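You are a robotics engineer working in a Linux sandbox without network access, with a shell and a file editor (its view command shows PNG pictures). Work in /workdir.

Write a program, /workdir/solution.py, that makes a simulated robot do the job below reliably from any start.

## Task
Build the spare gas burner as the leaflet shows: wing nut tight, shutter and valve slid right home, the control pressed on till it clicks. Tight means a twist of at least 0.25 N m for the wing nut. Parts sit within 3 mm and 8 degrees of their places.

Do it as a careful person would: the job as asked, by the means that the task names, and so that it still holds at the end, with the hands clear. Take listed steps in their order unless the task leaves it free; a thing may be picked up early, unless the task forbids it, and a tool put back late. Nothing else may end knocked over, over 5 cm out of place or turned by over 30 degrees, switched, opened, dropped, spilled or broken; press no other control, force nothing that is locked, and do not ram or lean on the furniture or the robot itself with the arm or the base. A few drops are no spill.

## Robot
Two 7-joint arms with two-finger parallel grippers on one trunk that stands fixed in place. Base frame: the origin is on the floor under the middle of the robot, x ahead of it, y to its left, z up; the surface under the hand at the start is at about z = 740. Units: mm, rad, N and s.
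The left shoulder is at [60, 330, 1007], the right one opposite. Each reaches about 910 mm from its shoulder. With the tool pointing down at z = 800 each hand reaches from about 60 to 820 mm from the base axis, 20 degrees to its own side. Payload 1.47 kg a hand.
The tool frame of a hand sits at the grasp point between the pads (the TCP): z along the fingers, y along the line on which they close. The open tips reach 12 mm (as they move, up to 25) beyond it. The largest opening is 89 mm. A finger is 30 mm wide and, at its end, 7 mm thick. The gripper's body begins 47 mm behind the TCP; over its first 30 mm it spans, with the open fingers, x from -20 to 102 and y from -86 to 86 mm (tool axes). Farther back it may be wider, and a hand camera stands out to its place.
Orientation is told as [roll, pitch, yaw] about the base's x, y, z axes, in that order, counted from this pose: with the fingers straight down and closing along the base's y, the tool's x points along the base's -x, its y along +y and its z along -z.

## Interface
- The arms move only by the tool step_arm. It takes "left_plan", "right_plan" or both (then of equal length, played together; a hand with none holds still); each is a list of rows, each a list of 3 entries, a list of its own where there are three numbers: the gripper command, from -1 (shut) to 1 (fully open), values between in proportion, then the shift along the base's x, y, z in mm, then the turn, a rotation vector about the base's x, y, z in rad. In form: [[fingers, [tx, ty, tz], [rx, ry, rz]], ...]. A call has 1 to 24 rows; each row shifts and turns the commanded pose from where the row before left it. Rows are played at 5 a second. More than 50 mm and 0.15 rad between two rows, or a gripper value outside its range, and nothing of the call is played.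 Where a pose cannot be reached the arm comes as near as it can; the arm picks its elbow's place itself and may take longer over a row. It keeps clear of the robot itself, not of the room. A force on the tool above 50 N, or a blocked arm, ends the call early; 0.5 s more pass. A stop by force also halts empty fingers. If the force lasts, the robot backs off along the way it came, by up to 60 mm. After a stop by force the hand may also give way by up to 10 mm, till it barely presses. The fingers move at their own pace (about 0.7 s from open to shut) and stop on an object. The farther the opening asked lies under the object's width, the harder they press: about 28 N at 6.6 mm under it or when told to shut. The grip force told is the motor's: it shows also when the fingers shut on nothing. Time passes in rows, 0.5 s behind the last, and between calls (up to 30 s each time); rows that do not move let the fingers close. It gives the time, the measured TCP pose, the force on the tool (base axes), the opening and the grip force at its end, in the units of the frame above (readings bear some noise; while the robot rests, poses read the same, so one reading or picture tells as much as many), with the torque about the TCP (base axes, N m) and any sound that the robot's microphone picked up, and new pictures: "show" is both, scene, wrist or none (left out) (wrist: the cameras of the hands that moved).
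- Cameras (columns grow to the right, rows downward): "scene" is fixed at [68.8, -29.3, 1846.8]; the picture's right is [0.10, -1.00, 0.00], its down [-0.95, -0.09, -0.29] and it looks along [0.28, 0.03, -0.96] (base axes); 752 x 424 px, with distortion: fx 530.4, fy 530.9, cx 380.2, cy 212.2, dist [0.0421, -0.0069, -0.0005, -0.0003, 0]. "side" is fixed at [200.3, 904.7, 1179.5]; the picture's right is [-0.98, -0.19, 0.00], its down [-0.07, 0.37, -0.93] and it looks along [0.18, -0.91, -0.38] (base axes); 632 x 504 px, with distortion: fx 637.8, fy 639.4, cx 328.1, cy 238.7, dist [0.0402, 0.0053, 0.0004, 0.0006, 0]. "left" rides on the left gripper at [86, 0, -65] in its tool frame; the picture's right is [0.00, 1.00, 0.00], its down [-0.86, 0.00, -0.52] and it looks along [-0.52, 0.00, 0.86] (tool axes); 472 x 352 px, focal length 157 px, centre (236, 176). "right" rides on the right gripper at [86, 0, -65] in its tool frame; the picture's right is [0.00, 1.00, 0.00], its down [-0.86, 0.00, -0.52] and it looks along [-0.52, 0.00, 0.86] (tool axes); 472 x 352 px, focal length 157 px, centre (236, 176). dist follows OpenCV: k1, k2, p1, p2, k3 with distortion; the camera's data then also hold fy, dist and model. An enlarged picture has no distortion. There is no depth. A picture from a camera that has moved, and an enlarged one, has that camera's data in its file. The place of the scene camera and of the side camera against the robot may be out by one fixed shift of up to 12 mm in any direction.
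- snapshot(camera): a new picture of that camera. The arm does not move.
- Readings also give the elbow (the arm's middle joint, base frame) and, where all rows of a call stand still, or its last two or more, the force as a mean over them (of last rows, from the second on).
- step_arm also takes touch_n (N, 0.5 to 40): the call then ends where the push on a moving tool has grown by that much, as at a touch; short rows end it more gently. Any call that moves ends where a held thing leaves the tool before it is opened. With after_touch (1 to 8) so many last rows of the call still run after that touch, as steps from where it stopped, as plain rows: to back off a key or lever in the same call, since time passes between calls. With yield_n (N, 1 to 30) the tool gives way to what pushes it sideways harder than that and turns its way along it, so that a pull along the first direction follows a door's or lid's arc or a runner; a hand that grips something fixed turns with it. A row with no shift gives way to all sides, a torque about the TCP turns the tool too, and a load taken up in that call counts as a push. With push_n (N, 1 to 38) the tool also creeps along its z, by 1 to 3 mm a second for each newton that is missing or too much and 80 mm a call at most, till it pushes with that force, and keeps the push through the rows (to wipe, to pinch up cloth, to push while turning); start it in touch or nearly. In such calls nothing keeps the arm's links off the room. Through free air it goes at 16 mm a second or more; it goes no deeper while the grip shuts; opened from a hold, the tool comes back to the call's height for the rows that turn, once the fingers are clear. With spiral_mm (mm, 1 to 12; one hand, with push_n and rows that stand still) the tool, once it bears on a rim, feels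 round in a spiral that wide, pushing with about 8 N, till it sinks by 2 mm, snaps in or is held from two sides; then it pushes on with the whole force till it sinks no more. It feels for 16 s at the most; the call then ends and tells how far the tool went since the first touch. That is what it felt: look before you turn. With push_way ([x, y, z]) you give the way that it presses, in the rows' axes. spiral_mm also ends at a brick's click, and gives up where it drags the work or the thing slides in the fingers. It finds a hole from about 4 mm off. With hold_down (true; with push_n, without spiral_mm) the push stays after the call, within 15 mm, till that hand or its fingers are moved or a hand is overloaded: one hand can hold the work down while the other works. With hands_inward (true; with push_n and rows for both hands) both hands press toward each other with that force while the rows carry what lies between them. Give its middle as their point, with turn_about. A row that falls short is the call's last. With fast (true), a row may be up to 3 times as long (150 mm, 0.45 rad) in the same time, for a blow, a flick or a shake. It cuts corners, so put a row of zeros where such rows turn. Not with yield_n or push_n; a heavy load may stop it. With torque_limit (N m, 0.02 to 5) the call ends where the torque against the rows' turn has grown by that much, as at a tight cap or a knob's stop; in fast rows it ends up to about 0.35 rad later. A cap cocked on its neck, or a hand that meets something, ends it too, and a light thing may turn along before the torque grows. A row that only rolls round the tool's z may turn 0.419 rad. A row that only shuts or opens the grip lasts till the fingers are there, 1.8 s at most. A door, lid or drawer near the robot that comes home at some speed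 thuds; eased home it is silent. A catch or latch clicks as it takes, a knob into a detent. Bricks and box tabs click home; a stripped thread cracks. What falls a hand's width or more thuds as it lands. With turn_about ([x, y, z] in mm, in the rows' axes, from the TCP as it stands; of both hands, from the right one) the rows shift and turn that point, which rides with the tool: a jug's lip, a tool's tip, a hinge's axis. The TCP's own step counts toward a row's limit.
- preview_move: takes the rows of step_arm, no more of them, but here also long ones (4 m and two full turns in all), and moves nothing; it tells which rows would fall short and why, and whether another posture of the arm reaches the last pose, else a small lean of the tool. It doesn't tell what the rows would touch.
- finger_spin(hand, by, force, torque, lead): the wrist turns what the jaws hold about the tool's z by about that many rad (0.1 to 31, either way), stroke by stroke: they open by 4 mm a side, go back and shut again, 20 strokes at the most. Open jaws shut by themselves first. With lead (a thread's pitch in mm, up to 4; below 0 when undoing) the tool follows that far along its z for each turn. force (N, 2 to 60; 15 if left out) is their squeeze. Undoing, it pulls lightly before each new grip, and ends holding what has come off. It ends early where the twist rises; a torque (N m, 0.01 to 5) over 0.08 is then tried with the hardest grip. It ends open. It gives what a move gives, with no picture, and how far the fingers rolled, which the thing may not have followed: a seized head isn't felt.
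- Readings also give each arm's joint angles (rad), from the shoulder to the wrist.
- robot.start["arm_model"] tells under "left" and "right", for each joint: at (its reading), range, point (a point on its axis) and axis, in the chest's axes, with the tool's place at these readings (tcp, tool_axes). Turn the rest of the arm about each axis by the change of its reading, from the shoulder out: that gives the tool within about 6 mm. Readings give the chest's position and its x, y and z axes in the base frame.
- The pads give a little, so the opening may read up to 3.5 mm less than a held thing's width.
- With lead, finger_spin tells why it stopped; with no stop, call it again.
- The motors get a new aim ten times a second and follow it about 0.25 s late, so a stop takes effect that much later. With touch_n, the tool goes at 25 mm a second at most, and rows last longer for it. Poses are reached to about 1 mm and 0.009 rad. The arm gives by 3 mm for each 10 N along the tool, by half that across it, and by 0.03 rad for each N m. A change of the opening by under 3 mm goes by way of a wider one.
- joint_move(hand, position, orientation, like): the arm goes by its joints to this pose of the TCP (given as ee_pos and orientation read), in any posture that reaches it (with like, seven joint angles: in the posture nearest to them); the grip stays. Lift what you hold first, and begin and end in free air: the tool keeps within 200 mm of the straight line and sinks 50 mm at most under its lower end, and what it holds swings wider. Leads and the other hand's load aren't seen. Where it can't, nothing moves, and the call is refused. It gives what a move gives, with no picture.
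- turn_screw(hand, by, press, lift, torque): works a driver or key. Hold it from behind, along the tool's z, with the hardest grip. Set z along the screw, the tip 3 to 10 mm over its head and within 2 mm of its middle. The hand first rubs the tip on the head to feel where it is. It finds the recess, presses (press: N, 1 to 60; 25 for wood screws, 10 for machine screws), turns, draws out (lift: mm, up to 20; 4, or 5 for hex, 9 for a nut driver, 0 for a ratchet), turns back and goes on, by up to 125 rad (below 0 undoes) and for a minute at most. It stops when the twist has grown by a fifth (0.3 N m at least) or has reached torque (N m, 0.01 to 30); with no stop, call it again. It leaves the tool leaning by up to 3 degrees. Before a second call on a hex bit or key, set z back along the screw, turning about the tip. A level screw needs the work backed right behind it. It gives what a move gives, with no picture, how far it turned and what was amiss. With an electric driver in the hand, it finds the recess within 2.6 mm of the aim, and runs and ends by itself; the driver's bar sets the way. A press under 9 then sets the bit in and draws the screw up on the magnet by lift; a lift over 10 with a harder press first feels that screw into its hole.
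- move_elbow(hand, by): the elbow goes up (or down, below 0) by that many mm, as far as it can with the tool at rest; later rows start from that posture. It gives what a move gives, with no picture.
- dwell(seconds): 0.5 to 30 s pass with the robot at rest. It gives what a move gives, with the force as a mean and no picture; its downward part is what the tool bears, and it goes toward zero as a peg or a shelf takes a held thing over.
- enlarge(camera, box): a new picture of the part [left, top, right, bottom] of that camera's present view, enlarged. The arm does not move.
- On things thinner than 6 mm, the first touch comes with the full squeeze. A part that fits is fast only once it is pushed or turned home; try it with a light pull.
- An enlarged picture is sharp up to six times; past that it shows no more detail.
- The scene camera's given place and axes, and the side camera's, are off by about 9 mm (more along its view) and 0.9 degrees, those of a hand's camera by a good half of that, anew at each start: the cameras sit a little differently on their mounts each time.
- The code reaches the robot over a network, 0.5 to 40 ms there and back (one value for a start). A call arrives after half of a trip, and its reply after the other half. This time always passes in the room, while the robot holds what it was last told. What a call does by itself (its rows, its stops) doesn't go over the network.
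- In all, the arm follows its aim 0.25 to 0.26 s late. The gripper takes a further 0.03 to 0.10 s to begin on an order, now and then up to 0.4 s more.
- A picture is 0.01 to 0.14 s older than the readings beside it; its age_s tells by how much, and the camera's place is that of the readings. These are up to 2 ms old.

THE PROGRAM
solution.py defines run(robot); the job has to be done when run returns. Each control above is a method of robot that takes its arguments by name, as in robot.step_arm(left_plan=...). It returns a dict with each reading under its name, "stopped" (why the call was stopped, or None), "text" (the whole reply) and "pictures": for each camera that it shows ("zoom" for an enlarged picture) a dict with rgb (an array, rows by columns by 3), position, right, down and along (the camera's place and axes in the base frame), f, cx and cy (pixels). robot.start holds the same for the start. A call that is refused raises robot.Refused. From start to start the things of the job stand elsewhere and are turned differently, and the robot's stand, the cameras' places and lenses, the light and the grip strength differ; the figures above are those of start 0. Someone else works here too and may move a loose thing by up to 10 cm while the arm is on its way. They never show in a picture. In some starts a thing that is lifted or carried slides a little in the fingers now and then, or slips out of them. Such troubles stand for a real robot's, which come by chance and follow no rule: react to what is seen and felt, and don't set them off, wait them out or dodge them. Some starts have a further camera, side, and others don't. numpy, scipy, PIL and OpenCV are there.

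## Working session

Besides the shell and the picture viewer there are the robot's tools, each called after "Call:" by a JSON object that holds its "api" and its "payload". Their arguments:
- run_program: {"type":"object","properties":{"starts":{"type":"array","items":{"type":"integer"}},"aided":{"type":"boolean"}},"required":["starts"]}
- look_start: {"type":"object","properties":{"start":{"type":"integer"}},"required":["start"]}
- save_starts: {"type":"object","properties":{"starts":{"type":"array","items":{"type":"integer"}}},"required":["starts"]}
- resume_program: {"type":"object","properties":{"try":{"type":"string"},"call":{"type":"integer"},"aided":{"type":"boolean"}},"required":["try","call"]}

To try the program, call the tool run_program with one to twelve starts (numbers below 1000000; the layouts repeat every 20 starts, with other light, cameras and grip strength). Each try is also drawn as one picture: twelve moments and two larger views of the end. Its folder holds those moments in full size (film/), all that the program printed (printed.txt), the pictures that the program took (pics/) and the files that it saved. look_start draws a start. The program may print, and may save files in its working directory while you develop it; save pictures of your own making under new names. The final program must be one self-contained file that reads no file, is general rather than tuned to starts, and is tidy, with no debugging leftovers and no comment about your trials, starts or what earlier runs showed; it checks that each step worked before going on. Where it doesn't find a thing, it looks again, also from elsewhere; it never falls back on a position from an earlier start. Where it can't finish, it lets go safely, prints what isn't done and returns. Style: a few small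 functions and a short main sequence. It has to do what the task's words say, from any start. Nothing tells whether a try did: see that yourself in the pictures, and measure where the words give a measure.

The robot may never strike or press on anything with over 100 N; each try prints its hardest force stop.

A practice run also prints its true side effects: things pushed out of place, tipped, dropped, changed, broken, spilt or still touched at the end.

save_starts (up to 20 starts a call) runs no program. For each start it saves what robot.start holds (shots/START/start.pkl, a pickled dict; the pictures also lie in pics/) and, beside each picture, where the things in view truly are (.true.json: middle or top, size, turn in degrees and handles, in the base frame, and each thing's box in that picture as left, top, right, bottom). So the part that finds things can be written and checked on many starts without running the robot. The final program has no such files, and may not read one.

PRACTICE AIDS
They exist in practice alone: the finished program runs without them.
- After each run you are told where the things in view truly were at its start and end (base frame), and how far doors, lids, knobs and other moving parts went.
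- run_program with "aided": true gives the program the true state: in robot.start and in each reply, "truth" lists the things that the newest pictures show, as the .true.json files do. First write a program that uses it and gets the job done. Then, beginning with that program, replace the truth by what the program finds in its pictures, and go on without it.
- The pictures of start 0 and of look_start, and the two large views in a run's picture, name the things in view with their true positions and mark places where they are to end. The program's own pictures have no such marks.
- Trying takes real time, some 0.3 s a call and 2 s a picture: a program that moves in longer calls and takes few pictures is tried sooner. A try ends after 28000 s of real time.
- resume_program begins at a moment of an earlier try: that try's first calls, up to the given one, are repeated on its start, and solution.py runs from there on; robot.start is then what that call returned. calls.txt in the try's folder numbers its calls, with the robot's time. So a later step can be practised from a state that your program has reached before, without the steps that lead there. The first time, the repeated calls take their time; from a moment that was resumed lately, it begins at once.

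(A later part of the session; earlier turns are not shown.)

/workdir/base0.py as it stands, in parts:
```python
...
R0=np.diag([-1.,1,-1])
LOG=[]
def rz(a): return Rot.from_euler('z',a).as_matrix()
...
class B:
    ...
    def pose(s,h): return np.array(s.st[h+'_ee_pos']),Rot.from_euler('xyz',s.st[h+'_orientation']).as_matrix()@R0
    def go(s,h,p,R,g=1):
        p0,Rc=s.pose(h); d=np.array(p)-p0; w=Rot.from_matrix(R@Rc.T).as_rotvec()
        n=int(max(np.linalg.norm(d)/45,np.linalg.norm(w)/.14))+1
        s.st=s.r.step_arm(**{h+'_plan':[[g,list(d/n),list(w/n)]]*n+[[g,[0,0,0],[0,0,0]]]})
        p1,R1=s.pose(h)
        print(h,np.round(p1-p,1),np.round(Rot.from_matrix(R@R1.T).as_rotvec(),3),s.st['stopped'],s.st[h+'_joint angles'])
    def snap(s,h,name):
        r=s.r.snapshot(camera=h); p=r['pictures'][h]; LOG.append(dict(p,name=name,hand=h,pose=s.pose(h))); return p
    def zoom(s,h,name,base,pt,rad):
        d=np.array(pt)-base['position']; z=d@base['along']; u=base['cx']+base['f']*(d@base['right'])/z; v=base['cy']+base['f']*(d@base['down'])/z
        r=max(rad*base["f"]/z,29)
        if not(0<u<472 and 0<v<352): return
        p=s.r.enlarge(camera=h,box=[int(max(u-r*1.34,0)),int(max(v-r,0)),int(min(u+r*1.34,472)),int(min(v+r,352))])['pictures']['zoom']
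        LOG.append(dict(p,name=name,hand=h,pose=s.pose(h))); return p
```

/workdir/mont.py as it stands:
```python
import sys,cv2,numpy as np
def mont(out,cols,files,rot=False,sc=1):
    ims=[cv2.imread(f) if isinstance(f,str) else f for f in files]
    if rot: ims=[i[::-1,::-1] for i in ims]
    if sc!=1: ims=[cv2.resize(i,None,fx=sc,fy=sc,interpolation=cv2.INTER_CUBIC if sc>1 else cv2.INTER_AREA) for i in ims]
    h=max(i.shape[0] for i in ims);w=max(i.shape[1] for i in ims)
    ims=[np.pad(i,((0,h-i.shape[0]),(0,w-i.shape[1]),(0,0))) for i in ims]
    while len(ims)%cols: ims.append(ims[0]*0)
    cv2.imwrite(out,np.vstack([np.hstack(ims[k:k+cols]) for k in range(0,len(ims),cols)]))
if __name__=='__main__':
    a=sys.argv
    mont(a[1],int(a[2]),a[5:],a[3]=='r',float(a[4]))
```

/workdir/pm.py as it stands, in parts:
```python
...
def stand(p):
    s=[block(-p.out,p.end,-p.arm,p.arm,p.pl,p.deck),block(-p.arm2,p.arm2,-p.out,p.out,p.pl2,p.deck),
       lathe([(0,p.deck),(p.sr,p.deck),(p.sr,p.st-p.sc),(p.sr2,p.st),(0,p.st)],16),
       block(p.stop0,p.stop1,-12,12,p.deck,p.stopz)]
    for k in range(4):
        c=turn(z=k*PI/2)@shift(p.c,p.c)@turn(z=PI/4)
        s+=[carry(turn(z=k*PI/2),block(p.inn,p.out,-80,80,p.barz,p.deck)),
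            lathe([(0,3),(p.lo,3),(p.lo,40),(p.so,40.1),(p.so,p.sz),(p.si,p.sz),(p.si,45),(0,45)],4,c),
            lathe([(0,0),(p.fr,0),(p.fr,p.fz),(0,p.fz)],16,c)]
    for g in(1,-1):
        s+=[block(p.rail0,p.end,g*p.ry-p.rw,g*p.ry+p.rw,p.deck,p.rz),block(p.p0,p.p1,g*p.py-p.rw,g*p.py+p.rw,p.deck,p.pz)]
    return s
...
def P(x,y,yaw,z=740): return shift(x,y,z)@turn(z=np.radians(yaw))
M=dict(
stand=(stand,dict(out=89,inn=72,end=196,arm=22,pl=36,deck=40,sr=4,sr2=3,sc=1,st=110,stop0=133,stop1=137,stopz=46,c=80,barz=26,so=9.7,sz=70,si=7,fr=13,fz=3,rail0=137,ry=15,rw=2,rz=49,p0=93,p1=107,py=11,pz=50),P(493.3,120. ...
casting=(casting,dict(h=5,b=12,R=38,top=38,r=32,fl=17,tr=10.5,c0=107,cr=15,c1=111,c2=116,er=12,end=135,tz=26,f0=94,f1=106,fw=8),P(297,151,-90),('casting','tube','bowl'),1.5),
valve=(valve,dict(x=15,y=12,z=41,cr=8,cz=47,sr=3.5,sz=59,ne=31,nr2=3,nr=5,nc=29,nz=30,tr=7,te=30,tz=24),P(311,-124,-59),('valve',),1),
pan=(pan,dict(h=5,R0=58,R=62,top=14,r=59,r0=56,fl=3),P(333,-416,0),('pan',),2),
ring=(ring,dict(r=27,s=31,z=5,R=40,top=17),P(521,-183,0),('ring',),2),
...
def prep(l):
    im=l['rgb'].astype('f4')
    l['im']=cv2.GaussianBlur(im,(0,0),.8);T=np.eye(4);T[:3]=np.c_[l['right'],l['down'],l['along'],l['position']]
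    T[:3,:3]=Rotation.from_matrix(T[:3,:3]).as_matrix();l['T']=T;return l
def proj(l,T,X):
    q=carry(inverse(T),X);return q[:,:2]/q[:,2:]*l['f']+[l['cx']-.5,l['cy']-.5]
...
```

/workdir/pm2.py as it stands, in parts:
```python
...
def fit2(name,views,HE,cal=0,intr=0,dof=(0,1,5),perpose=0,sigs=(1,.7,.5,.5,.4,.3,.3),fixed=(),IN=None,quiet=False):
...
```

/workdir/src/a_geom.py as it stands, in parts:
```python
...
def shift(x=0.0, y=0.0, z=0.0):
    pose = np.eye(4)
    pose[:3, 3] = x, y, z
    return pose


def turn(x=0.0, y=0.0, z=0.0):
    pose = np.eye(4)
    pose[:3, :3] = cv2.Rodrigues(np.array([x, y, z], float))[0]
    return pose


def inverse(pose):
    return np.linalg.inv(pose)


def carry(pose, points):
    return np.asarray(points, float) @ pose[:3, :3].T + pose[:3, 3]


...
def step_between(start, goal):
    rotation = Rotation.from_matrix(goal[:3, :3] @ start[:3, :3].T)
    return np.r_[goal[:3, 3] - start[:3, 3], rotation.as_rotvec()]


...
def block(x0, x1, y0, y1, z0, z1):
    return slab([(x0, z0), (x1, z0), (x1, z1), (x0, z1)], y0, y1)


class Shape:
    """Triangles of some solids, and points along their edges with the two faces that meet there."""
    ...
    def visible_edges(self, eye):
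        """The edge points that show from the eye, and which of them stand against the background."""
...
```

View /workdir/pics/a.png

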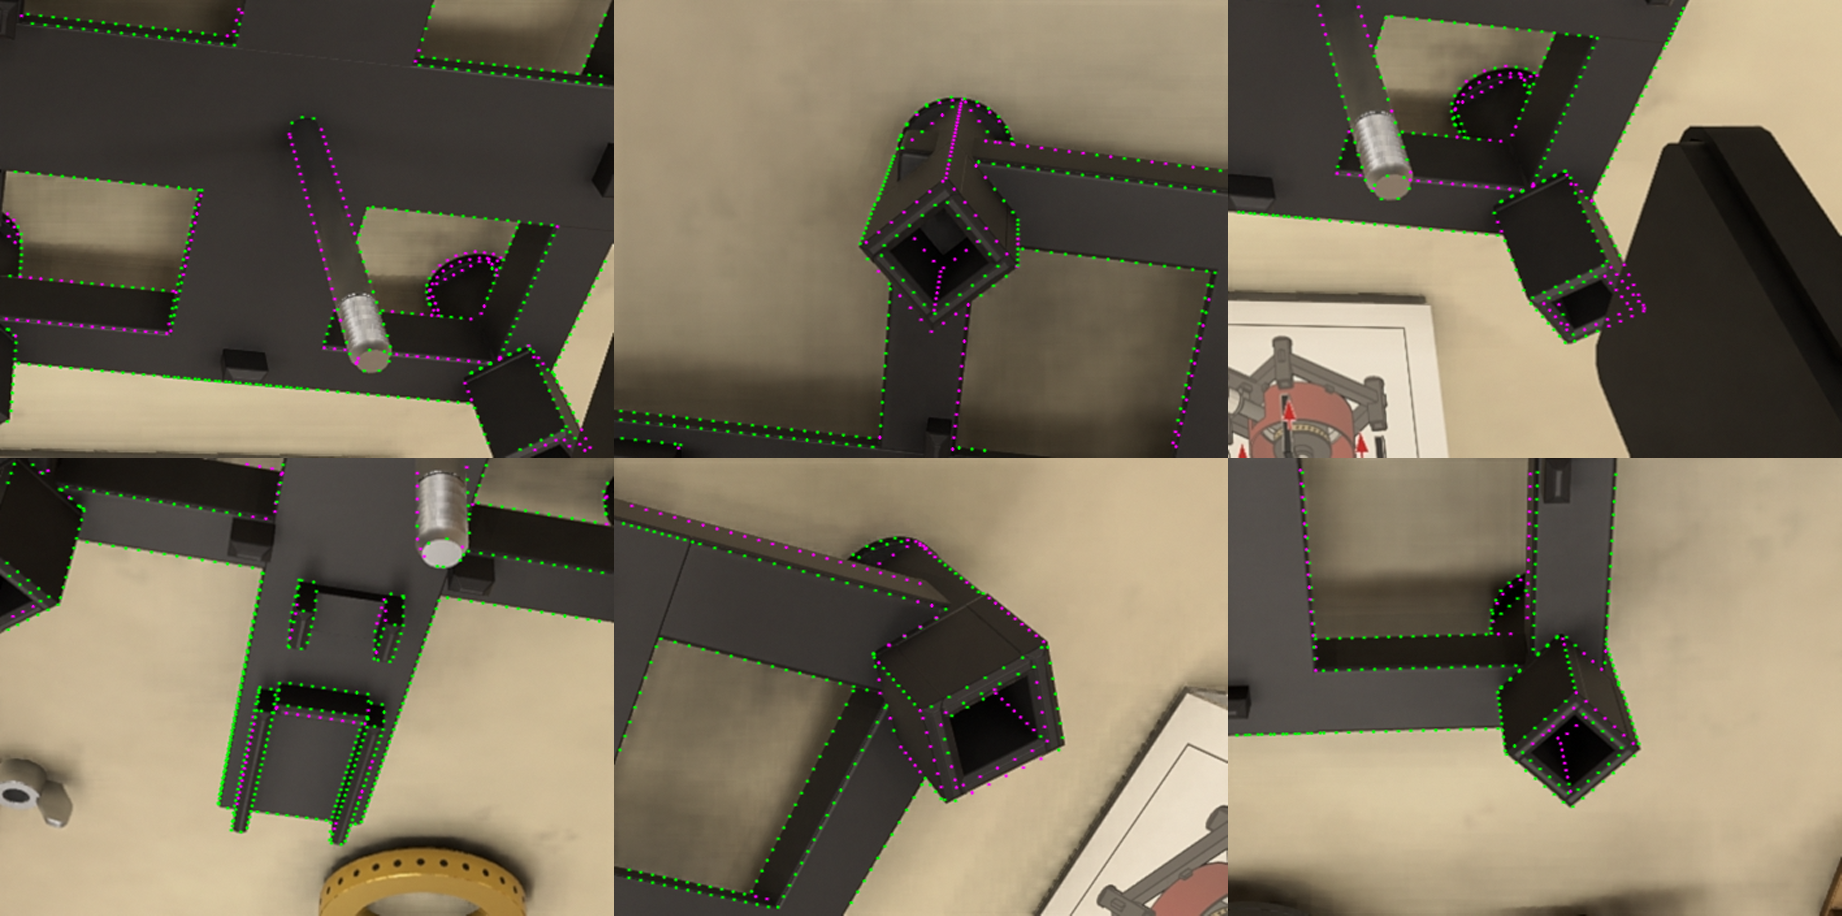

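```bash
cd /workdir; export OMP_NUM_THREADS=1 OPENBLAS_NUM_THREADS=1; sed -i 's/block(p.inn,p.out,-80,80,p.barz,p.deck)/block(*((p.inn,p.out) if k%2 else (p.inn2,p.out2)),-80,80,p.barz,p.deck)/; s/s=\[block(-p.out,p.end/s=[block(-p.out2,p.end/' pm.py
cat > pm3.py <<'E'
from pm2 import *
L=pickle.load(open('runs/005_start0/log.pkl','rb'));HE=pickle.load(open('he1.pkl','rb'))
par={'out2':89.5,'inn2':73,'out': 89.48, 'inn': 72.69, 'end': 194.6, 'arm': 21.77, 'arm2': 21.85, 'pl2': 36.12, 'lo': 10.1, 'pl': 35.87, 'deck': 40.0, 'sr': 3.88, 'sr2': 3.0, 'sc': 2, 'st': 116, 'stop0': 131.16, 'stop1': 134.31, 'stopz': 47.59, 'c': 79.03, 'barz': 22.57, 'so': 10.31, 'sz': 69.35, 'si': 7.84, 'fr': 13.82, 'fz': 3.0, 'rail0': 134.77, 'ry': 14.8, 'rw': 2.19, 'rz': 47.71, 'p0': 91.2, 'p1': 104.99, 'py': 10.73, 'pz': 49.86} 
M['stand']=(stand,par,P(493.3,118.8,-97.1,740),M['stand'][3],3)
for h in('left','right'):
    V=[prep(l) for l in L if l['name'] in M['stand'][3] and l['hand']==h]
    r=fit2('stand',V,HE[h],1,0,(0,1,5),30,fixed=('deck','fz'),sigs=[1.5]*4+[1]*5+[.7]*4+[.5]*3);HE[h]=r[4];print(r[3].std(0))
pickle.dump(HE,open('he2.pkl','wb'))
ov=[]
for n in M:
    if n=='stand': continue
    V=[prep(l) for l in L if l['name'] in M[n][3]]
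    r=fit2(n,V,HE[V[0]['hand']],0,0,(0,1) if n in('pan','ring','cap','control') else (0,1,3,4,5) if n=='support' else (0,1,5),30,sigs=([3]*5 if n in('casting','shield','support') else [])+[1.5]*6+[1]*5+[.6]*4+[.4]*3)
    ov+=[r[2][i] for i in ((3,6) if n=='casting' else (2,) if n in('control','cap','ring','rest','pan','shutter') else (3,5) if n=='support' else (1,2))]
mont('pics/a.png',4,ov)
E
time python3 pm3.py
```

```text
stand {'out2': 89.48, 'inn2': 72.43, 'out': 89.44, 'inn': 72.4, 'end': 194.39, 'arm': 21.56, 'arm2': 21.85, 'pl2': 36.29, 'lo': 10.0, 'pl': 35.48, 'deck': 40.0, 'sr': 3.87, 'sr2': 3.0, 'sc': 3.53, 'st': 116.44, 'stop0': 131.02, 'stop1': 134.21, 'stopz': 47.68, 'c': 78.95, 'barz': 23.34, 'so': 10.19, 'sz': 69.35, 'si': 6.65, 'fr': 13.64, 'fz': 3.0, 'rail0': 134.57, 'ry': 14.79, 'rw': 2.11, 'rz': 47.55, 'p0': 91.02, 'p1': 104.88, 'py': 10.73, 'pz': 49.7} 
  pose [493.39 118.27 740.  ] -97.07 [0. 0. 1.] res 0.207 HE [-0.5103 -2.5107 10.1135 -0.0124 -0.0007  0.0024] IN [-0.  0. -0.]
[0.07284696 0.08198796 0.13897406 0.00074182 0.0003039  0.0007038 ]
stand {'out2': 89.77, 'inn2': 72.98, 'out': 89.8, 'inn': 72.84, 'end': 195.29, 'arm': 21.84, 'arm2': 21.93, 'pl2': 36.14, 'lo': 10.13, 'pl': 35.89, 'deck': 40.0, 'sr': 3.89, 'sr2': 3.01, 'sc': 3.16, 'st': 116.69, 'stop0': 131.6, 'stop1': 134.75, 'stopz': 47.65, 'c': 79.3, 'barz': 22.56, 'so': 10.34, 'sz': 69.43, 'si': 7.88, 'fr': 13.87, 'fz': 3.0, 'rail0': 135.22, 'ry': 14.85, 'rw': 2.19, 'rz': 47.77, 'p0': 91.5, 'p1': 105.35, 'py': 10.77, 'pz': 49.91} 
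  pose [493.68 118.96 740.  ] -97.21 [0. 0. 1.] res 0.177 HE [-3.8161 -0.389   0.4464  0.0024 -0.0023  0.0003] IN [-0. -0.  0.]
[0.14192698 0.18523604 0.18604218 0.00096093 0.00081967 0.00062555]
casting {'h': 4.9, 'b': 13.47, 'R': 38.09, 'top': 38.88, 'r': 31.96, 'fl': 16.86, 'tr': 10.46, 'c0': 104.75, 'cr': 14.98, 'c1': 109.59, 'c2': 113.37, 'er': 11.9, 'end': 134.66, 'tz': 26.7, 'f0': 92.73, 'f1': 104.32, 'fw': 7.17} 
  pose [297.31 150.59 740.  ] -89.94 [ 0. -0.  1.] res 0.072 HE [-3.8161 -0.389   0.4464  0.0024 -0.0023  0.0003] IN [ 0. -0.  0.]
valve {'x': 14.54, 'y': 10.92, 'z': 41.97, 'cr': 7.94, 'cz': 47.74, 'sr': 3.44, 'sz': 58.85, 'ne': 31.06, 'nr2': 2.82, 'nr': 4.88, 'nc': 29.23, 'nz': 29.74, 'tr': 6.58, 'te': 29.53, 'tz': 29.71} 
  pose [ 310.54 -123.64  740.  ] -59.42 [-0. -0.  1.] res 0.138 HE [-3.8161 -0.389   0.4464  0.0024 -0.0023  0.0003] IN [ 0.  0. -0.]
pan {'h': 5.08, 'R0': 55.87, 'R': 62.48, 'top': 13.7, 'r': 59.27, 'r0': 56.75, 'fl': 2.58} 
  pose [ 331.79 -416.13  740.  ] -0.0 [ 0. -0.  1.] res 0.025 HE [-3.8161 -0.389   0.4464  0.0024 -0.0023  0.0003] IN [0. 0. 0.]
ring {'r': 27.3, 's': 31.0, 'z': 5.75, 'R': 39.66, 'top': 17.32} 
  pose [ 520.3  -182.96  740.  ] 0.0 [ 0. -0.  1.] res 0.048 HE [-3.8161 -0.389   0.4464  0.0024 -0.0023  0.0003] IN [ 0.  0. -0.]
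cap {'h': 4.92, 'R': 41.29, 'z': 2.96, 'z2': 3.93, 'r': 14.14, 'top': 12.86} 
  pose [ 515.41 -307.29  740.  ] -0.0 [0. 0. 1.] res 0.063 HE [-3.8161 -0.389   0.4464  0.0024 -0.0023  0.0003] IN [0. 0. 0.]
control {'R': 15.58, 'z': 12.42, 'r': 15.45, 'z2': 13.21, 'r2': 12.72, 'top': 17.39} 
  pose [ 263.71 -294.06  740.  ] -0.0 [0. 0. 1.] res 0.145 HE [-3.8161 -0.389   0.4464  0.0024 -0.0023  0.0003] IN [0. 0. 0.]
nut {'h': 4.66, 'R': 8.07, 'top': 10.41, 'x0': 6.78, 'z0': 3.04, 'x1': 14.21, 'z1': 3.51, 'x2': 19.54, 'z2': 12.09, 'x3': 17.57, 'z3': 18.99, 'x4': 12.52, 'z4': 18.65, 'z5': 10.35, 't': 1.8} 
  pose [ 374.4  -118.41  740.  ] -11.74 [-0. -0.  1.] res 0.094 HE [-3.8161 -0.389   0.4464  0.0024 -0.0023  0.0003] IN [ 0.  0. -0.]
shutter {'r': 13.68, 'R': 15.9, 'l': 9.88, 'z': 21.75} 
  pose [306.05 -47.12 740.  ] -106.66 [0. 0. 1.] res 0.167 HE [-3.8161 -0.389   0.4464  0.0024 -0.0023  0.0003] IN [ 0.  0. -0.]
rest {'a': 20.11, 'z': 3.82, 'b': 11.53, 'top': 9.01} 
  pose [305.77 -47.23 740.  ] -106.42 [ 0. -0.  1.] res 0.112 HE [-3.8161 -0.389   0.4464  0.0024 -0.0023  0.0003] IN [-0. -0.  0.]
shield {'n': 13.25, 'nz': 45.54, 'r': 72.35, 'R': 75.27, 'top': 59.73} 
  pose [449.82 452.41 740.  ] 167.83 [ 0. -0.  1.] res 0.088 HE [-0.5103 -2.5107 10.1135 -0.0124 -0.0007  0.0024] IN [0. 0. 0.]
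support {'w': 5.96, 'w2': 5.85, 'z0': 73.33, 'z1': 83.92, 'top': 93.06, 'l': 57.59} 
  pose [283.67 397.18 747.  ] 173.92 [ 0.0306 -0.0155  0.9994] res 0.13 HE [-0.5103 -2.5107 10.1135 -0.0124 -0.0007  0.0024] IN [0. 0. 0.]
real	0m34.387s
user	0m24.236s
sys	0m10.138s
```

View /workdir/pics/a.png

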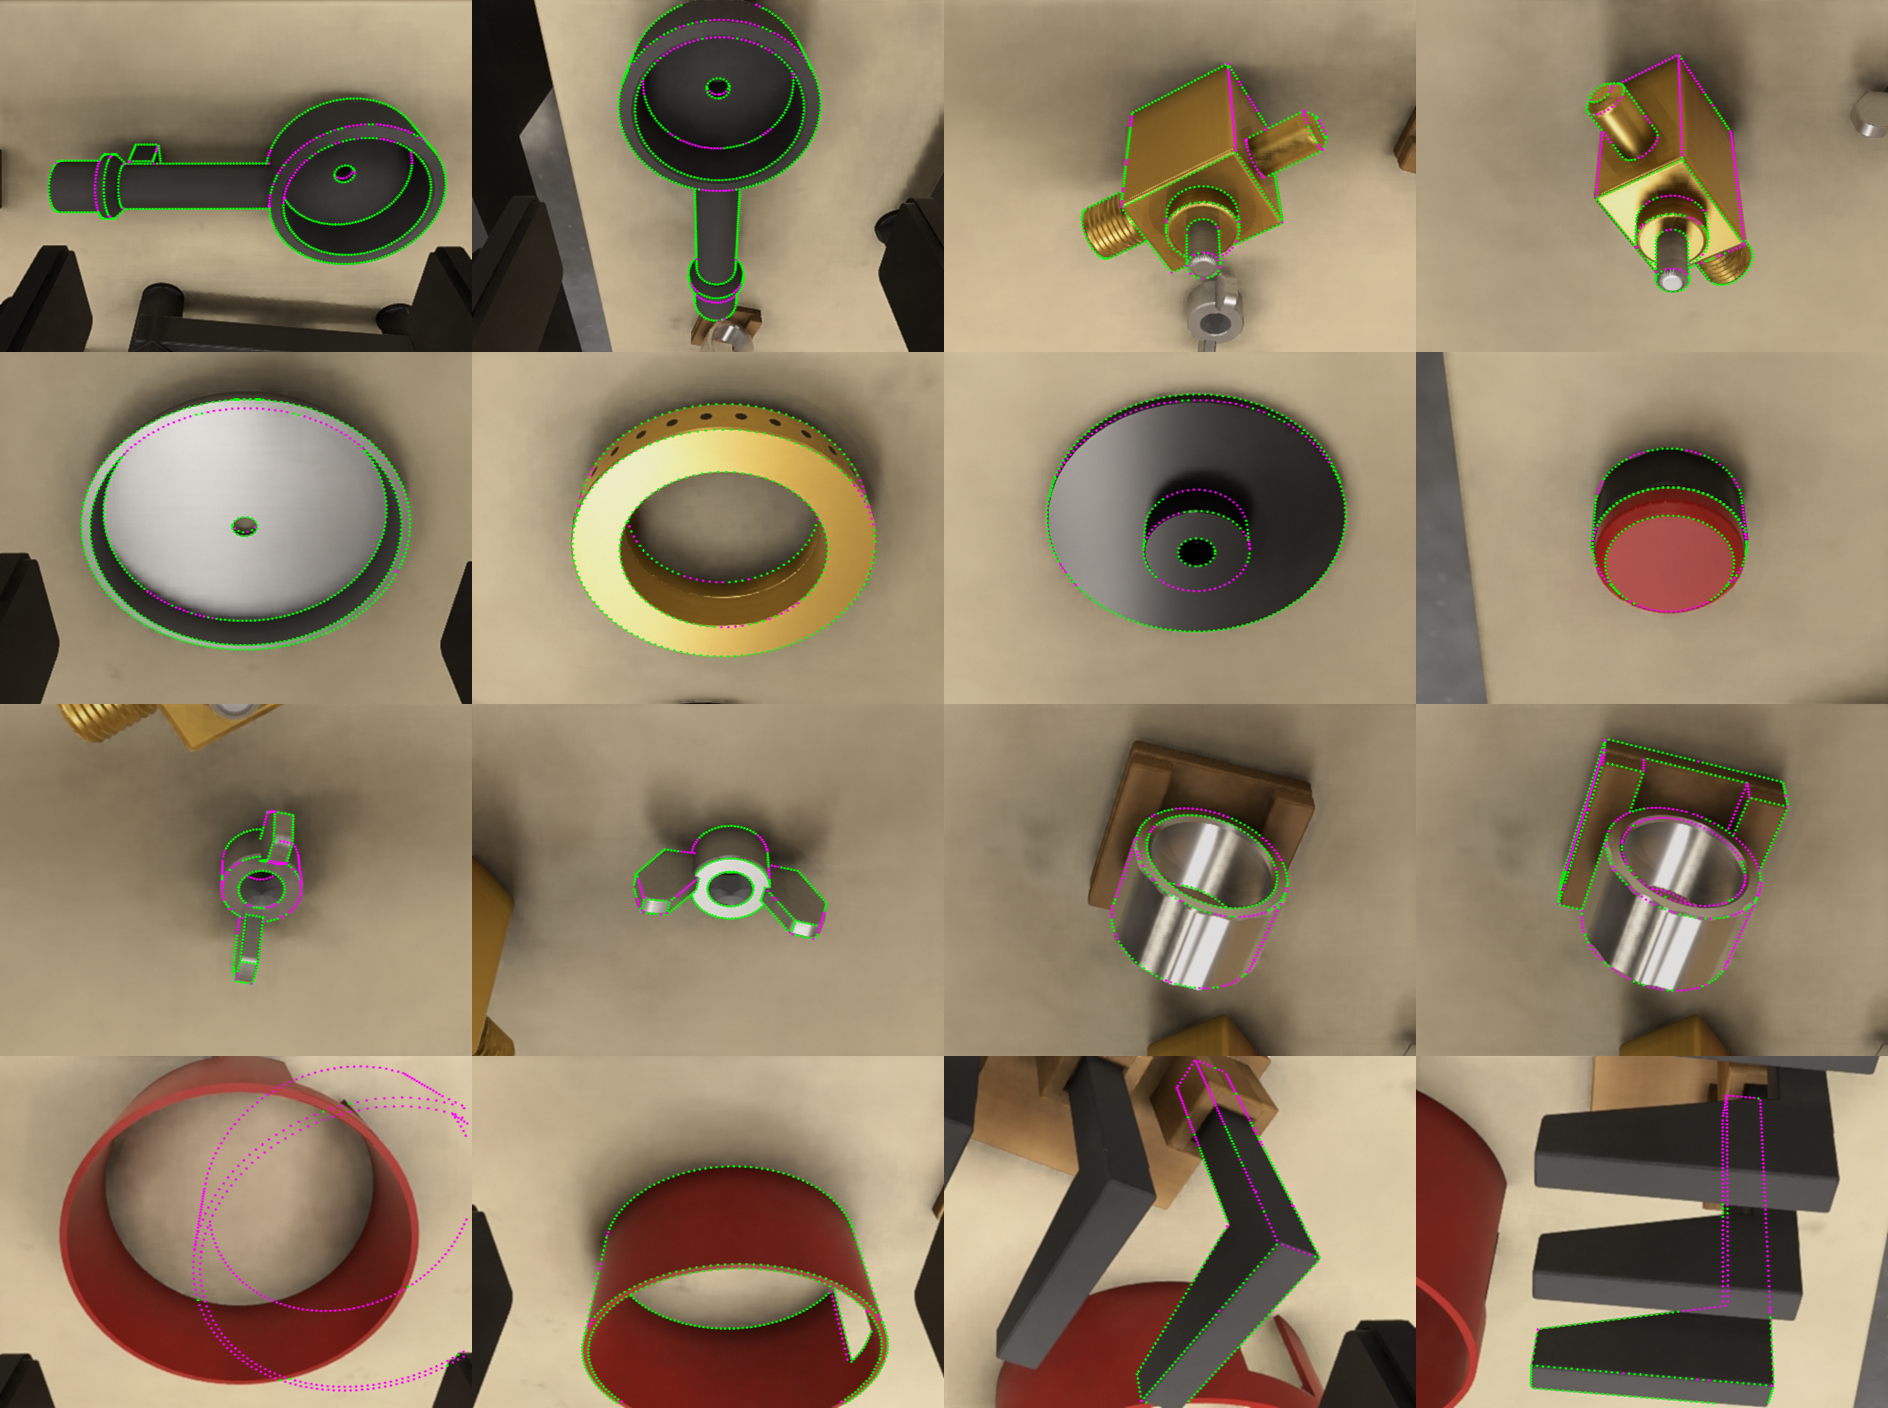

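```bash
cd /workdir; sed -n '31,38p' runs/005_start0/printed.txt | cut -c1-260; cat base0.py > solution.py; cat >> solution.py <<'E'
def run(robot):
    np.set_printoptions(suppress=True)
    b=B(robot);h='right'
    def step(rows,**k):
        b.st=robot.step_arm(right_plan=rows,**k);return b.st
    Z=[0,0,0]
    for rows in([[1,[0,0,-200],[0,0,-3]],[1,Z,[0,0,-3]]],[[1,[400,0,-200],[0,0,0]]],[[1,[0,0,-200],[0,0,-3]]]):
        t=time.time();r=robot.preview_move(right_plan=rows);print(r,time.time()-t)
    b.go(h,[420,-290,900],rz(-1.5)@R0)
    for g in(1,.5,0,-.3,-.7,-1):
        step([[g,Z,Z]]);print(g,b.st['right_width'],b.st['time'],b.st['right_ee_pos'])
        p=b.snap(h,'f');LOG[-1]['w']=b.st['right_width'];P,R=b.pose(h);b.zoom(h,'fz',p,P+R@[0,0,5],48);LOG[-1]['w']=b.st['right_width']
    print('open loop down')
    for i in range(6):
        step([[-1,[0,0,-4],Z]]);print(b.st['right_ee_pos'],b.st['right_orientation'],b.st['time'])
    print('corrected down')
    for i in range(8):
        p,R=b.pose(h)
        step([[-1,[420-p[0],-290-p[1],-4],Z]]);print(b.st['right_ee_pos'],b.st['right_orientation'])
    print('x steps')
    for d in [.5]*6+[-.5]*6:
        step([[-1,[d,0,0],Z]]);print(b.st['right_ee_pos'],b.st['right_joint angles'])
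    b.go(h,[420,-290,775],rz(-1.5)@R0,-1)
    t=time.time();r=step([[-1,[0,0,-1],Z]]*20,touch_n=3);print(r['text'],r['stopped'],list(r),time.time()-t)
    for d in [-1]*5+[1]*7:
        r=step([[-1,[0,0,d],Z]]);print(r['right_ee_pos'],r['right_wrist_force'],r['right_torque'],b.snap(h,'t')['position'])
    r=step([[-1,Z,Z]]*6,push_n=10);print(r['text'][:50],r['stopped'],r['right_ee_pos'],r['right_wrist_force'],list(r)[17:])
    r=step([[-1,Z,Z]]*3);print(r['right_ee_pos'],r['right_wrist_force'],list(r)[17:])
    b.go(h,[420,-290,900],rz(-1.5)@R0,-1)
    pickle.dump(LOG,open('log.pkl','wb'))
E
```

```text
right [0.4 2.6 0.4] [0.005 0.005 0.054] None [3.058, 0.497, -2.913, 2.782, 0.138, 0.846, -3.06]
right [84.   4.7 23. ] [ 0.016 -0.     0.056] None [3.07, 0.592, -2.887, 2.864, 0.166, 0.864, -3.053]
right [ 0.3  2.2 -0.5] [ 0.    -0.002 -0.003] None [2.74, 1.045, -2.192, 2.993, 0.887, 1.138, -1.841]
right [ 0.4 -0.5  0.1] [ 0.005 -0.002 -0.   ] None [2.443, 1.504, -2.365, 2.958, 0.771, 1.634, -0.572]
right [-1.8 -0.7  1.3] [-0.005 -0.005 -0.   ] None [2.548, 1.164, -2.585, 2.899, 0.52, 1.379, -2.035]
right [-28.2  19.5   8.8] [ 0.005 -0.003  0.297] None [2.868, 0.323, -3.063, 2.634, 0.026, 0.833, -3.063]
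right [78.8 20.  37.3] [0.014 0.002 0.288] None [2.864, 0.335, -3.054, 2.649, 0.021, 0.826, -3.063]
right [-1.  -0.1 -1.1] [-0.003  0.     0.002] None [2.428, 0.52, -2.505, 2.88, 0.456, 0.745, -2.058]
```

Call:
{"api": "run_program", "payload": {"starts": [0]}}

```text
start 0: the program ran to its end; ended at 47 s after 77 calls; force stops 0; side effects: none; picture: runs/006_start0/film.png
truly, at the start (base frame, mm): burner stand middle [488.0, 68.0, 798.0], turned -97.0 degrees; drip pan middle [333.0, -416.0, 747.0], turned 153.0 degrees; burner casting middle [298.0, 102.0, 760.0], turned -90.0 degrees; flame ring middle [521.0, -183.0, 749.0], turned 145.0 degrees; burner cap middle [516.0, -307.0, 747.0], turned -3.0 degrees; wind shield middle [462.0, 398.0, 770.0], turned 168.0 degrees; gas valve middle [311.0, -124.0, 769.0], turned -59.0 degrees; air shutter middle [307.0, -47.0, 761.0], turned -16.0 degrees; pot support middle [312.0, 394.0, 793.0], turned 174.0 degrees; pot support middle [307.0, 350.0, 793.0], turned 174.0 degrees; pot support middle [302.0, 306.0, 793.0], turned 174.0 degrees; pot support middle [297.0, 262.0, 793.0], turned 174.0 degrees; wing nut middle [375.0, -119.0, 749.0], turned -12.0 degrees; gas control middle [265.0, -294.0, 749.0], turned 161.0 degrees; shutter rest middle [307.0, -47.0, 745.0], turned -106.0 degrees; support holder middle [296.0, 329.0, 760.0], turned -96.0 degrees
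truly, at the end (base frame, mm): burner stand middle [488.0, 68.0, 798.0], turned -97.0 degrees; drip pan middle [333.0, -416.0, 747.0], turned 153.0 degrees; burner casting middle [298.0, 102.0, 760.0], turned -90.0 degrees; flame ring middle [521.0, -183.0, 749.0], turned 145.0 degrees; burner cap middle [516.0, -307.0, 747.0], turned -3.0 degrees; wind shield middle [462.0, 398.0, 770.0], turned 168.0 degrees; gas valve middle [311.0, -124.0, 769.0], turned -59.0 degrees; air shutter middle [307.0, -47.0, 761.0], turned -16.0 degrees; pot support middle [312.0, 394.0, 793.0], turned 174.0 degrees; pot support middle [307.0, 350.0, 793.0], turned 174.0 degrees; pot support middle [302.0, 306.0, 793.0], turned 174.0 degrees; pot support middle [297.0, 262.0, 793.0], turned 174.0 degrees; wing nut middle [375.0, -119.0, 749.0], turned -12.0 degrees; gas control middle [265.0, -294.0, 749.0], turned 161.0 degrees; shutter rest middle [307.0, -47.0, 745.0], turned -106.0 degrees; support holder middle [296.0, 329.0, 760.0], turned -96.0 degrees
's z of: [5.411, -1.396]
chest position: [0.2, -0.0, 1007.1]
chest axes: [[1.0, 0.0, 0.0], [0.0, 1.0, 0.0], [0.0, 0.0, 1.0]]
stopped in row 13 (right hand): the force on the tool changed by as much as was asked; the commanded pose now lies on the row's line, as far along as the tool got stopped in row 13 (right hand): the force on the tool changed by as much as was asked; the commanded pose now lies on the row's line, as far along as the tool got ['stopped', 'text', 'time', 'left_ee_pos', 'left_orientation', 'left_wrist_force', 'left_torque', 'left_width', 'left_grasp_force', 'left_joint angles', 'left_elbow', 'right_ee_pos', 'right_orientation', 'right_wrist_force', 'right_torque', 'right_width', 'right_grasp_force', 'right_joint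 angles', 'right_elbow', "right joints allow a turn about the tool's z of", 'chest position', 'chest axes', 'stopped in row 13 (right hand)', 'pictures'] 1.216566562652588
[419.5, -289.6, 764.3] [-1.1, -0.2, 4.1] [-0.06, 0.04, 0.06] [ 412.7 -203.4  829.6]
[419.6, -289.6, 764.3] [-2.9, -1.1, 8.3] [-0.04, 0.09, 0.02] [ 412.8 -203.4  829.6]
[419.6, -289.6, 764.3] [-4.7, -2.0, 11.7] [-0.09, 0.08, 0.01] [ 413.  -203.6  829.5]
[419.6, -289.6, 764.3] [-6.7, -3.3, 17.5] [-0.08, 0.16, -0.02] [ 413.1 -203.6  829.5]
[419.6, -289.6, 764.3] [-7.0, -1.5, 20.1] [-0.12, 0.15, -0.01] [ 412.9 -203.6  829.5]
[419.7, -289.6, 764.3] [-6.7, -1.2, 16.6] [-0.1, 0.19, 0.0] [ 413.1 -203.6  829.5]
[419.7, -289.6, 764.3] [-4.6, -0.8, 11.9] [-0.05, 0.11, 0.01] [ 413.  -203.6  829.5]
[419.7, -289.6, 764.3] [-3.5, -2.2, 8.4] [-0.05, 0.08, 0.0] [ 413.  -203.6  829.5]
[419.7, -289.4, 764.3] [-0.9, -1.2, 5.4] [-0.02, -0.01, 0.02] [ 413.  -203.4  829.5]
[419.5, -288.2, 764.5] [0.2, 0.1, 0.8] [-0.02, 0.01, -0.02] [ 412.6 -202.3  829.6]
[419.4, -288.7, 765.6] [0.1, -0.6, 0.4] [-0.01, 0.01, -0.02] [ 412.5 -202.5  830.5]
[420.6, -289.6, 766.4] [-0.3, -1.1, 0.3] [0.0, 0.0, 0.02] [ 413.8 -203.4  831.5]
time: 44.1
left_ee_pos: [396.1, 239.2, 1090.4]
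lef None [420.7, -289.0, 764.3] [-5.3, -0.3, 11.9] ['right_width', 'right_grasp_force', 'right_joint angles', 'right_elbow', "right joints allow a turn about the tool's z of", 'chest position', 'chest axes', 'pictures']
[420.7, -289.0, 764.3] [-5.6, -1.5, 12.8] ['right_width', 'right_grasp_force', 'right_joint angles', 'right_elbow', "right joints allow a turn about the tool's z of", 'chest position', 'chest axes', 'pictures']
right [ 0.3  0.3 -3.1] [-0.002 -0.    -0.001] None [1.03, -0.419, -0.89, 2.515, -0.4, 0.939, -1.213]
```

```bash
cd /workdir; grep -v "^left_\|^chest" runs/006_start0/printed.txt | head -60 | cut -c1-900
```

```text
{'stopped': None, 'text': 'every row is in reach', 'every row is in reach': '', 'pictures': {}} 0.6943421363830566
{'stopped': None, 'text': 'right hand would fall short: row 1 (row 1: the arm is stretched; short by 80.0 mm and 0.0 rad; no clear posture reaches the last pose from here; it does with the tool turned by [0.0, -0.524, 0.0] rad about the base axes)', 'right hand would fall short': 'row 1 (row 1: the arm is stretched; short by 80.0 mm and 0.0 rad; no clear posture reaches the last pose from here; it does with the tool turned by [0.0, -0.524, 0.0] rad about the base axes)', 'pictures': {}} 0.25936436653137207
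{'stopped': None, 'text': 'every row is in reach', 'every row is in reach': '', 'pictures': {}} 0.08709335327148438
right [-0.9 -0.7  0. ] [ 0.    -0.004  0.001] None [0.972, -0.405, -0.833, 2.515, -0.368, 0.944, -1.236]
1 88.9 3.8 [419.1, -290.4, 900.1]
0.5 66.9 4.9 [419.1, -290.5, 900.1]
0 44.8 5.9 [419.1, -290.5, 900.1]
-0.3 30.8 6.9 [419.1, -290.5, 900.1]
-0.7 12.8 8.0 [419.1, -290.5, 900.1]
-1 0.0 9.0 [419.1, -290.4, 900.1]
open loop down
[419.1, -290.4, 897.1] [-0.004, 0.0, -1.5] 9.9
[419.2, -290.3, 892.1] [-0.004, -0.002, -1.5] 10.6
[418.6, -291.2, 888.0] [-0.004, -0.002, -1.5] 11.4
[418.8, -290.4, 884.0] [-0.004, 0.0, -1.5] 12.1
[419.5, -291.5, 880.1] [-0.004, 0.0, -1.5] 12.9
[418.7, -291.2, 877.0] [-0.002, 0.0, -1.5] 13.6
corrected down
[420.7, -289.4, 872.5] [-0.002, -0.002, -1.5]
[419.6, -290.7, 867.8] [-0.004, -0.002, -1.5]
[419.7, -289.8, 864.9] [-0.004, -0.002, -1.5]
[420.0, -289.7, 860.5] [-0.004, 0.0, -1.5]
[420.1, -290.7, 856.8] [-0.002, -0.002, -1.5]
[420.1, -288.2, 852.4] [-0.004, -0.002, -1.5]
[419.8, -290.9, 848.5] [-0.004, 0.0, -1.5]
[419.9, -289.8, 844.1] [-0.004, -0.002, -1.5]
x steps
[421.3, -289.6, 844.5] [1.028, -0.239, -0.932, 2.585, -0.293, 0.726, -1.309]
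[421.2, -289.6, 844.4] [1.028, -0.241, -0.932, 2.585, -0.293, 0.726, -1.309]
[421.2, -289.5, 844.4] [1.028, -0.241, -0.932, 2.585, -0.293, 0.726, -1.309]
[422.5, -289.4, 844.7] [1.031, -0.236, -0.934, 2.581, -0.288, 0.726, -1.314]
[423.4, -289.3, 844.5] [1.033, -0.23, -0.935, 2.578, -0.283, 0.724, -1.318]
[423.4, -289.4, 844.5] [1.033, -0.23, -0.935, 2.578, -0.283, 0.724, -1.318]
[422.8, -290.1, 844.5] [1.031, -0.234, -0.935, 2.58, -0.286, 0.726, -1.318]
[423.0, -290.1, 844.6] [1.031, -0.234, -0.935, 2.58, -0.284, 0.726, -1.318]
[421.8, -290.2, 844.7] [1.028, -0.237, -0.932, 2.583, -0.29, 0.726, -1.314]
[421.9, -290.2, 844.8] [1.028, -0.237, -0.932, 2.581, -0.29, 0.726, -1.314]
[420.8, -290.4, 844.6] [1.025, -0.243, -0.93, 2.585, -0.295, 0.726, -1.311]
[421.0, -290.4, 844.7] [1.025, -0.243, -0.93, 2.585, -0.295, 0.726, -1.311]
right [-0.9  0.4 -0.2] [-0.     0.002  0.001] None [1.175, 0.103, -1.031, 2.641, 0.204, 0.454, -1.679]
time: 32.8
right_ee_pos: [419.6, -289.6, 764.4]
right_orientation: [0.004, 0.0, -1.501]
right_wrist_force: [0.1, -0.1, 1.1]
right_torque: [0.0, 0.0, 0.05]
right_width: 0.0
right_grasp_force: 22.7
right_joint angles: [1.122, 0.161, -0.956, 2.637, 0.321, 0.426, -1.765]
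right_elbow: [130.5, -277.7, 1291.9]
right joints allow a turn about the tool's z of: [5.411, -1.396]
stopped in row 13 (right hand): the force on the tool changed by as much as was asked; the commanded pose now lies on the row's line, as far along as the tool got stopped in row 13 (right hand): the force on the tool changed by as much as was asked; the commanded pose now lies on the row's line, as far along as the tool got ['stopped', 'text', 'time', 'left_ee_pos', 'left_orientation', 'left_wrist_force', 'left_torque', 'left_width', 'left_grasp_force', 'left_joint angles', 'left_elbow', 'right_ee_pos', 'right_orientation', 'right_wrist_force', 'right_torque', 'right_width', 'right_grasp_force', 'right_joint angles', 'right_elbow', "right joints allow a turn about the tool's z of", 'chest position', 'chest axes', 'stopped in row 13 (right hand)', 'pictures'] 1.216566562652588
[419.5, -289.6, 764.3] [-1.1, -0.2, 4.1] [-0.06, 0.04, 0.06] [ 412.7 -203.4  829.6]
[419.6, -289.6, 764.3] [-2.9, -1.1, 8.3] [-0.04, 0.09, 0.02] [ 412.8 -203.4  829.6]
[419.6, -289.6, 764.3] [-4.7, -2.0, 11.7] [-0.09, 0.08, 0.01] [ 413.  -203.6  829.5]
[419.6, -289.6, 764.3] [-6.7, -3.3, 17.5] [-0.08, 0.16, -0.02] [ 413.1 -203.6  829.5]
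[419.6, -289.6, 764.3] [-7.0, -1.5, 20.1] [-0.12, 0.15, -0.01] [ 412.9 -203.6  829.5]
[419.7, -289.6, 764.3] [-6.7, -1.2, 16.6] [-0.1, 0.19, 0.0] [ 413.1 -203.6  829.5]
[419.7, -289.6, 764.3] [-4.6, -0.8, 11.9] [-0.05, 0.11, 0.01] [ 413.  -203.6  829.5]
[419.7, -289.6, 764.3] [-3.5, -2.2, 8.4] [-0.05, 0.08, 0.0] [ 413.  -203.6  829.5]
[419.7, -289.4, 764.3] [-0.9, -1.2, 5.4] [-0.02, -0.01, 0.02] [ 413.  -203.4  829.5]
```

```bash
cd /workdir; cat > fg.py <<'E'
from pm2 import *
L=pickle.load(open('runs/006_start0/log.pkl','rb'));HE=pickle.load(open('he2.pkl','rb'))
ims=[]
for l in L:
    prep(l);p,R=l['pose'];T=np.eye(4);T[:3,:3]=R;T[:3,3]=p
    if l['name'] in 'ft': print(np.round(step_between(np.eye(4),inverse(T)@l['T']),4)[:3],np.round((inverse(T)@l['T'])[:3,2],4),np.round((inverse(T)@l['T'])[:3,0],4))
    if 'w' not in l: continue
    w=l['w'];tip=12+np.sqrt(55**2-(w/2-9)**2)-42;h=HE['right'];C=l['T']@shift(*h[:3])@turn(*h[3:])
    f=block(-15,15,w/2,w/2+7,tip-37,tip);sh=Shape([f,carry(turn(z=PI),f)],1)
    idx,_=sh.visible_edges(carry(inverse(T),C[:3,3]));im=(255*(l['rgb'][:,:,::-1]/255)**.6).astype('u1').copy()
    for q in proj(l,C,carry(T,sh.points[idx])): cv2.circle(im,tuple((q*16).astype(int)),10,(0,255,0),-1,cv2.LINE_AA,4)
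    ims.append(im)
mont('pics/a.png',4,[ims[i] for i in(0,4,6,10,1,5,7,11)])
L=pickle.load(open('runs/005_start0/log.pkl','rb'))
for h in('left','right'):
    A=[]
    for l in L:
        if l['hand']==h and 'full' in l['name']:
            prep(l);p,R=l['pose'];T=np.eye(4);T[:3,:3]=R;T[:3,3]=p;A.append((inverse(T)@l['T'])[:3].T.ravel())
    print(h,np.round(np.mean(A,0),4),'\n',np.round(np.std(A,0),4))
E
python3 fg.py | tail -16
```

```text
[ 86.4644  -0.5107 -65.3026] [-0.5165 -0.0009  0.8563] [0.0014 1.     0.0019]
[ 86.5948  -0.5114 -65.1295] [-0.5181 -0.0018  0.8553] [0.0011 1.     0.0027]
[ 86.2495  -0.6284 -65.2014] [-0.5167 -0.0003  0.8562] [0.0018 1.     0.0015]
[ 86.2428  -0.5286 -65.2012] [-0.5167 -0.0011  0.8562] [0.0015 1.     0.0023]
[ 86.2563  -0.5978 -65.2029] [-0.5163 -0.0015  0.8564] [0.0018 1.     0.0029]
[ 86.2495  -0.6284 -65.2014] [-0.5162 -0.0013  0.8564] [0.0019 1.     0.0027]
[ 86.2563  -0.7282 -65.2016] [-0.5162 -0.0008  0.8565] [0.0022 1.     0.0023]
[ 86.2563  -0.7282 -65.2016] [-0.5168 -0.0003  0.8561] [0.0018 1.     0.0015]
[ 86.2579  -0.4253 -65.2022] [-0.517  -0.0019  0.856 ] [0.0005 1.     0.0025]
[ 86.1737  -0.4598 -65.1024] [-0.5167 -0.0015  0.8562] [-0.      1.      0.0017]
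[ 86.4713  -0.612  -64.903 ] [-0.5163 -0.0002  0.8564] [0.0015 1.     0.0012]
[ 86.4644  -0.5115 -65.1026] [-0.5164 -0.0002  0.8564] [0.0013 1.     0.001 ]
left [  0.001    1.      -0.0008  -0.856    0.0004  -0.5169  -0.5169   0.0012   0.856   86.4596   0.2489 -64.2976] 
 [0.0007 0.     0.0008 0.0008 0.0007 0.0014 0.0014 0.0008 0.0008 0.3366 0.2792 0.1515]
right [  0.0011   1.       0.0007  -0.8561   0.0013  -0.5168  -0.5168  -0.0001   0.8561  86.4429  -0.2143 -65.0358] 
 [0.0006 0.     0.0008 0.0007 0.0007 0.0012 0.0012 0.0008 0.0007 0.4294 0.3657 0.1589]
```

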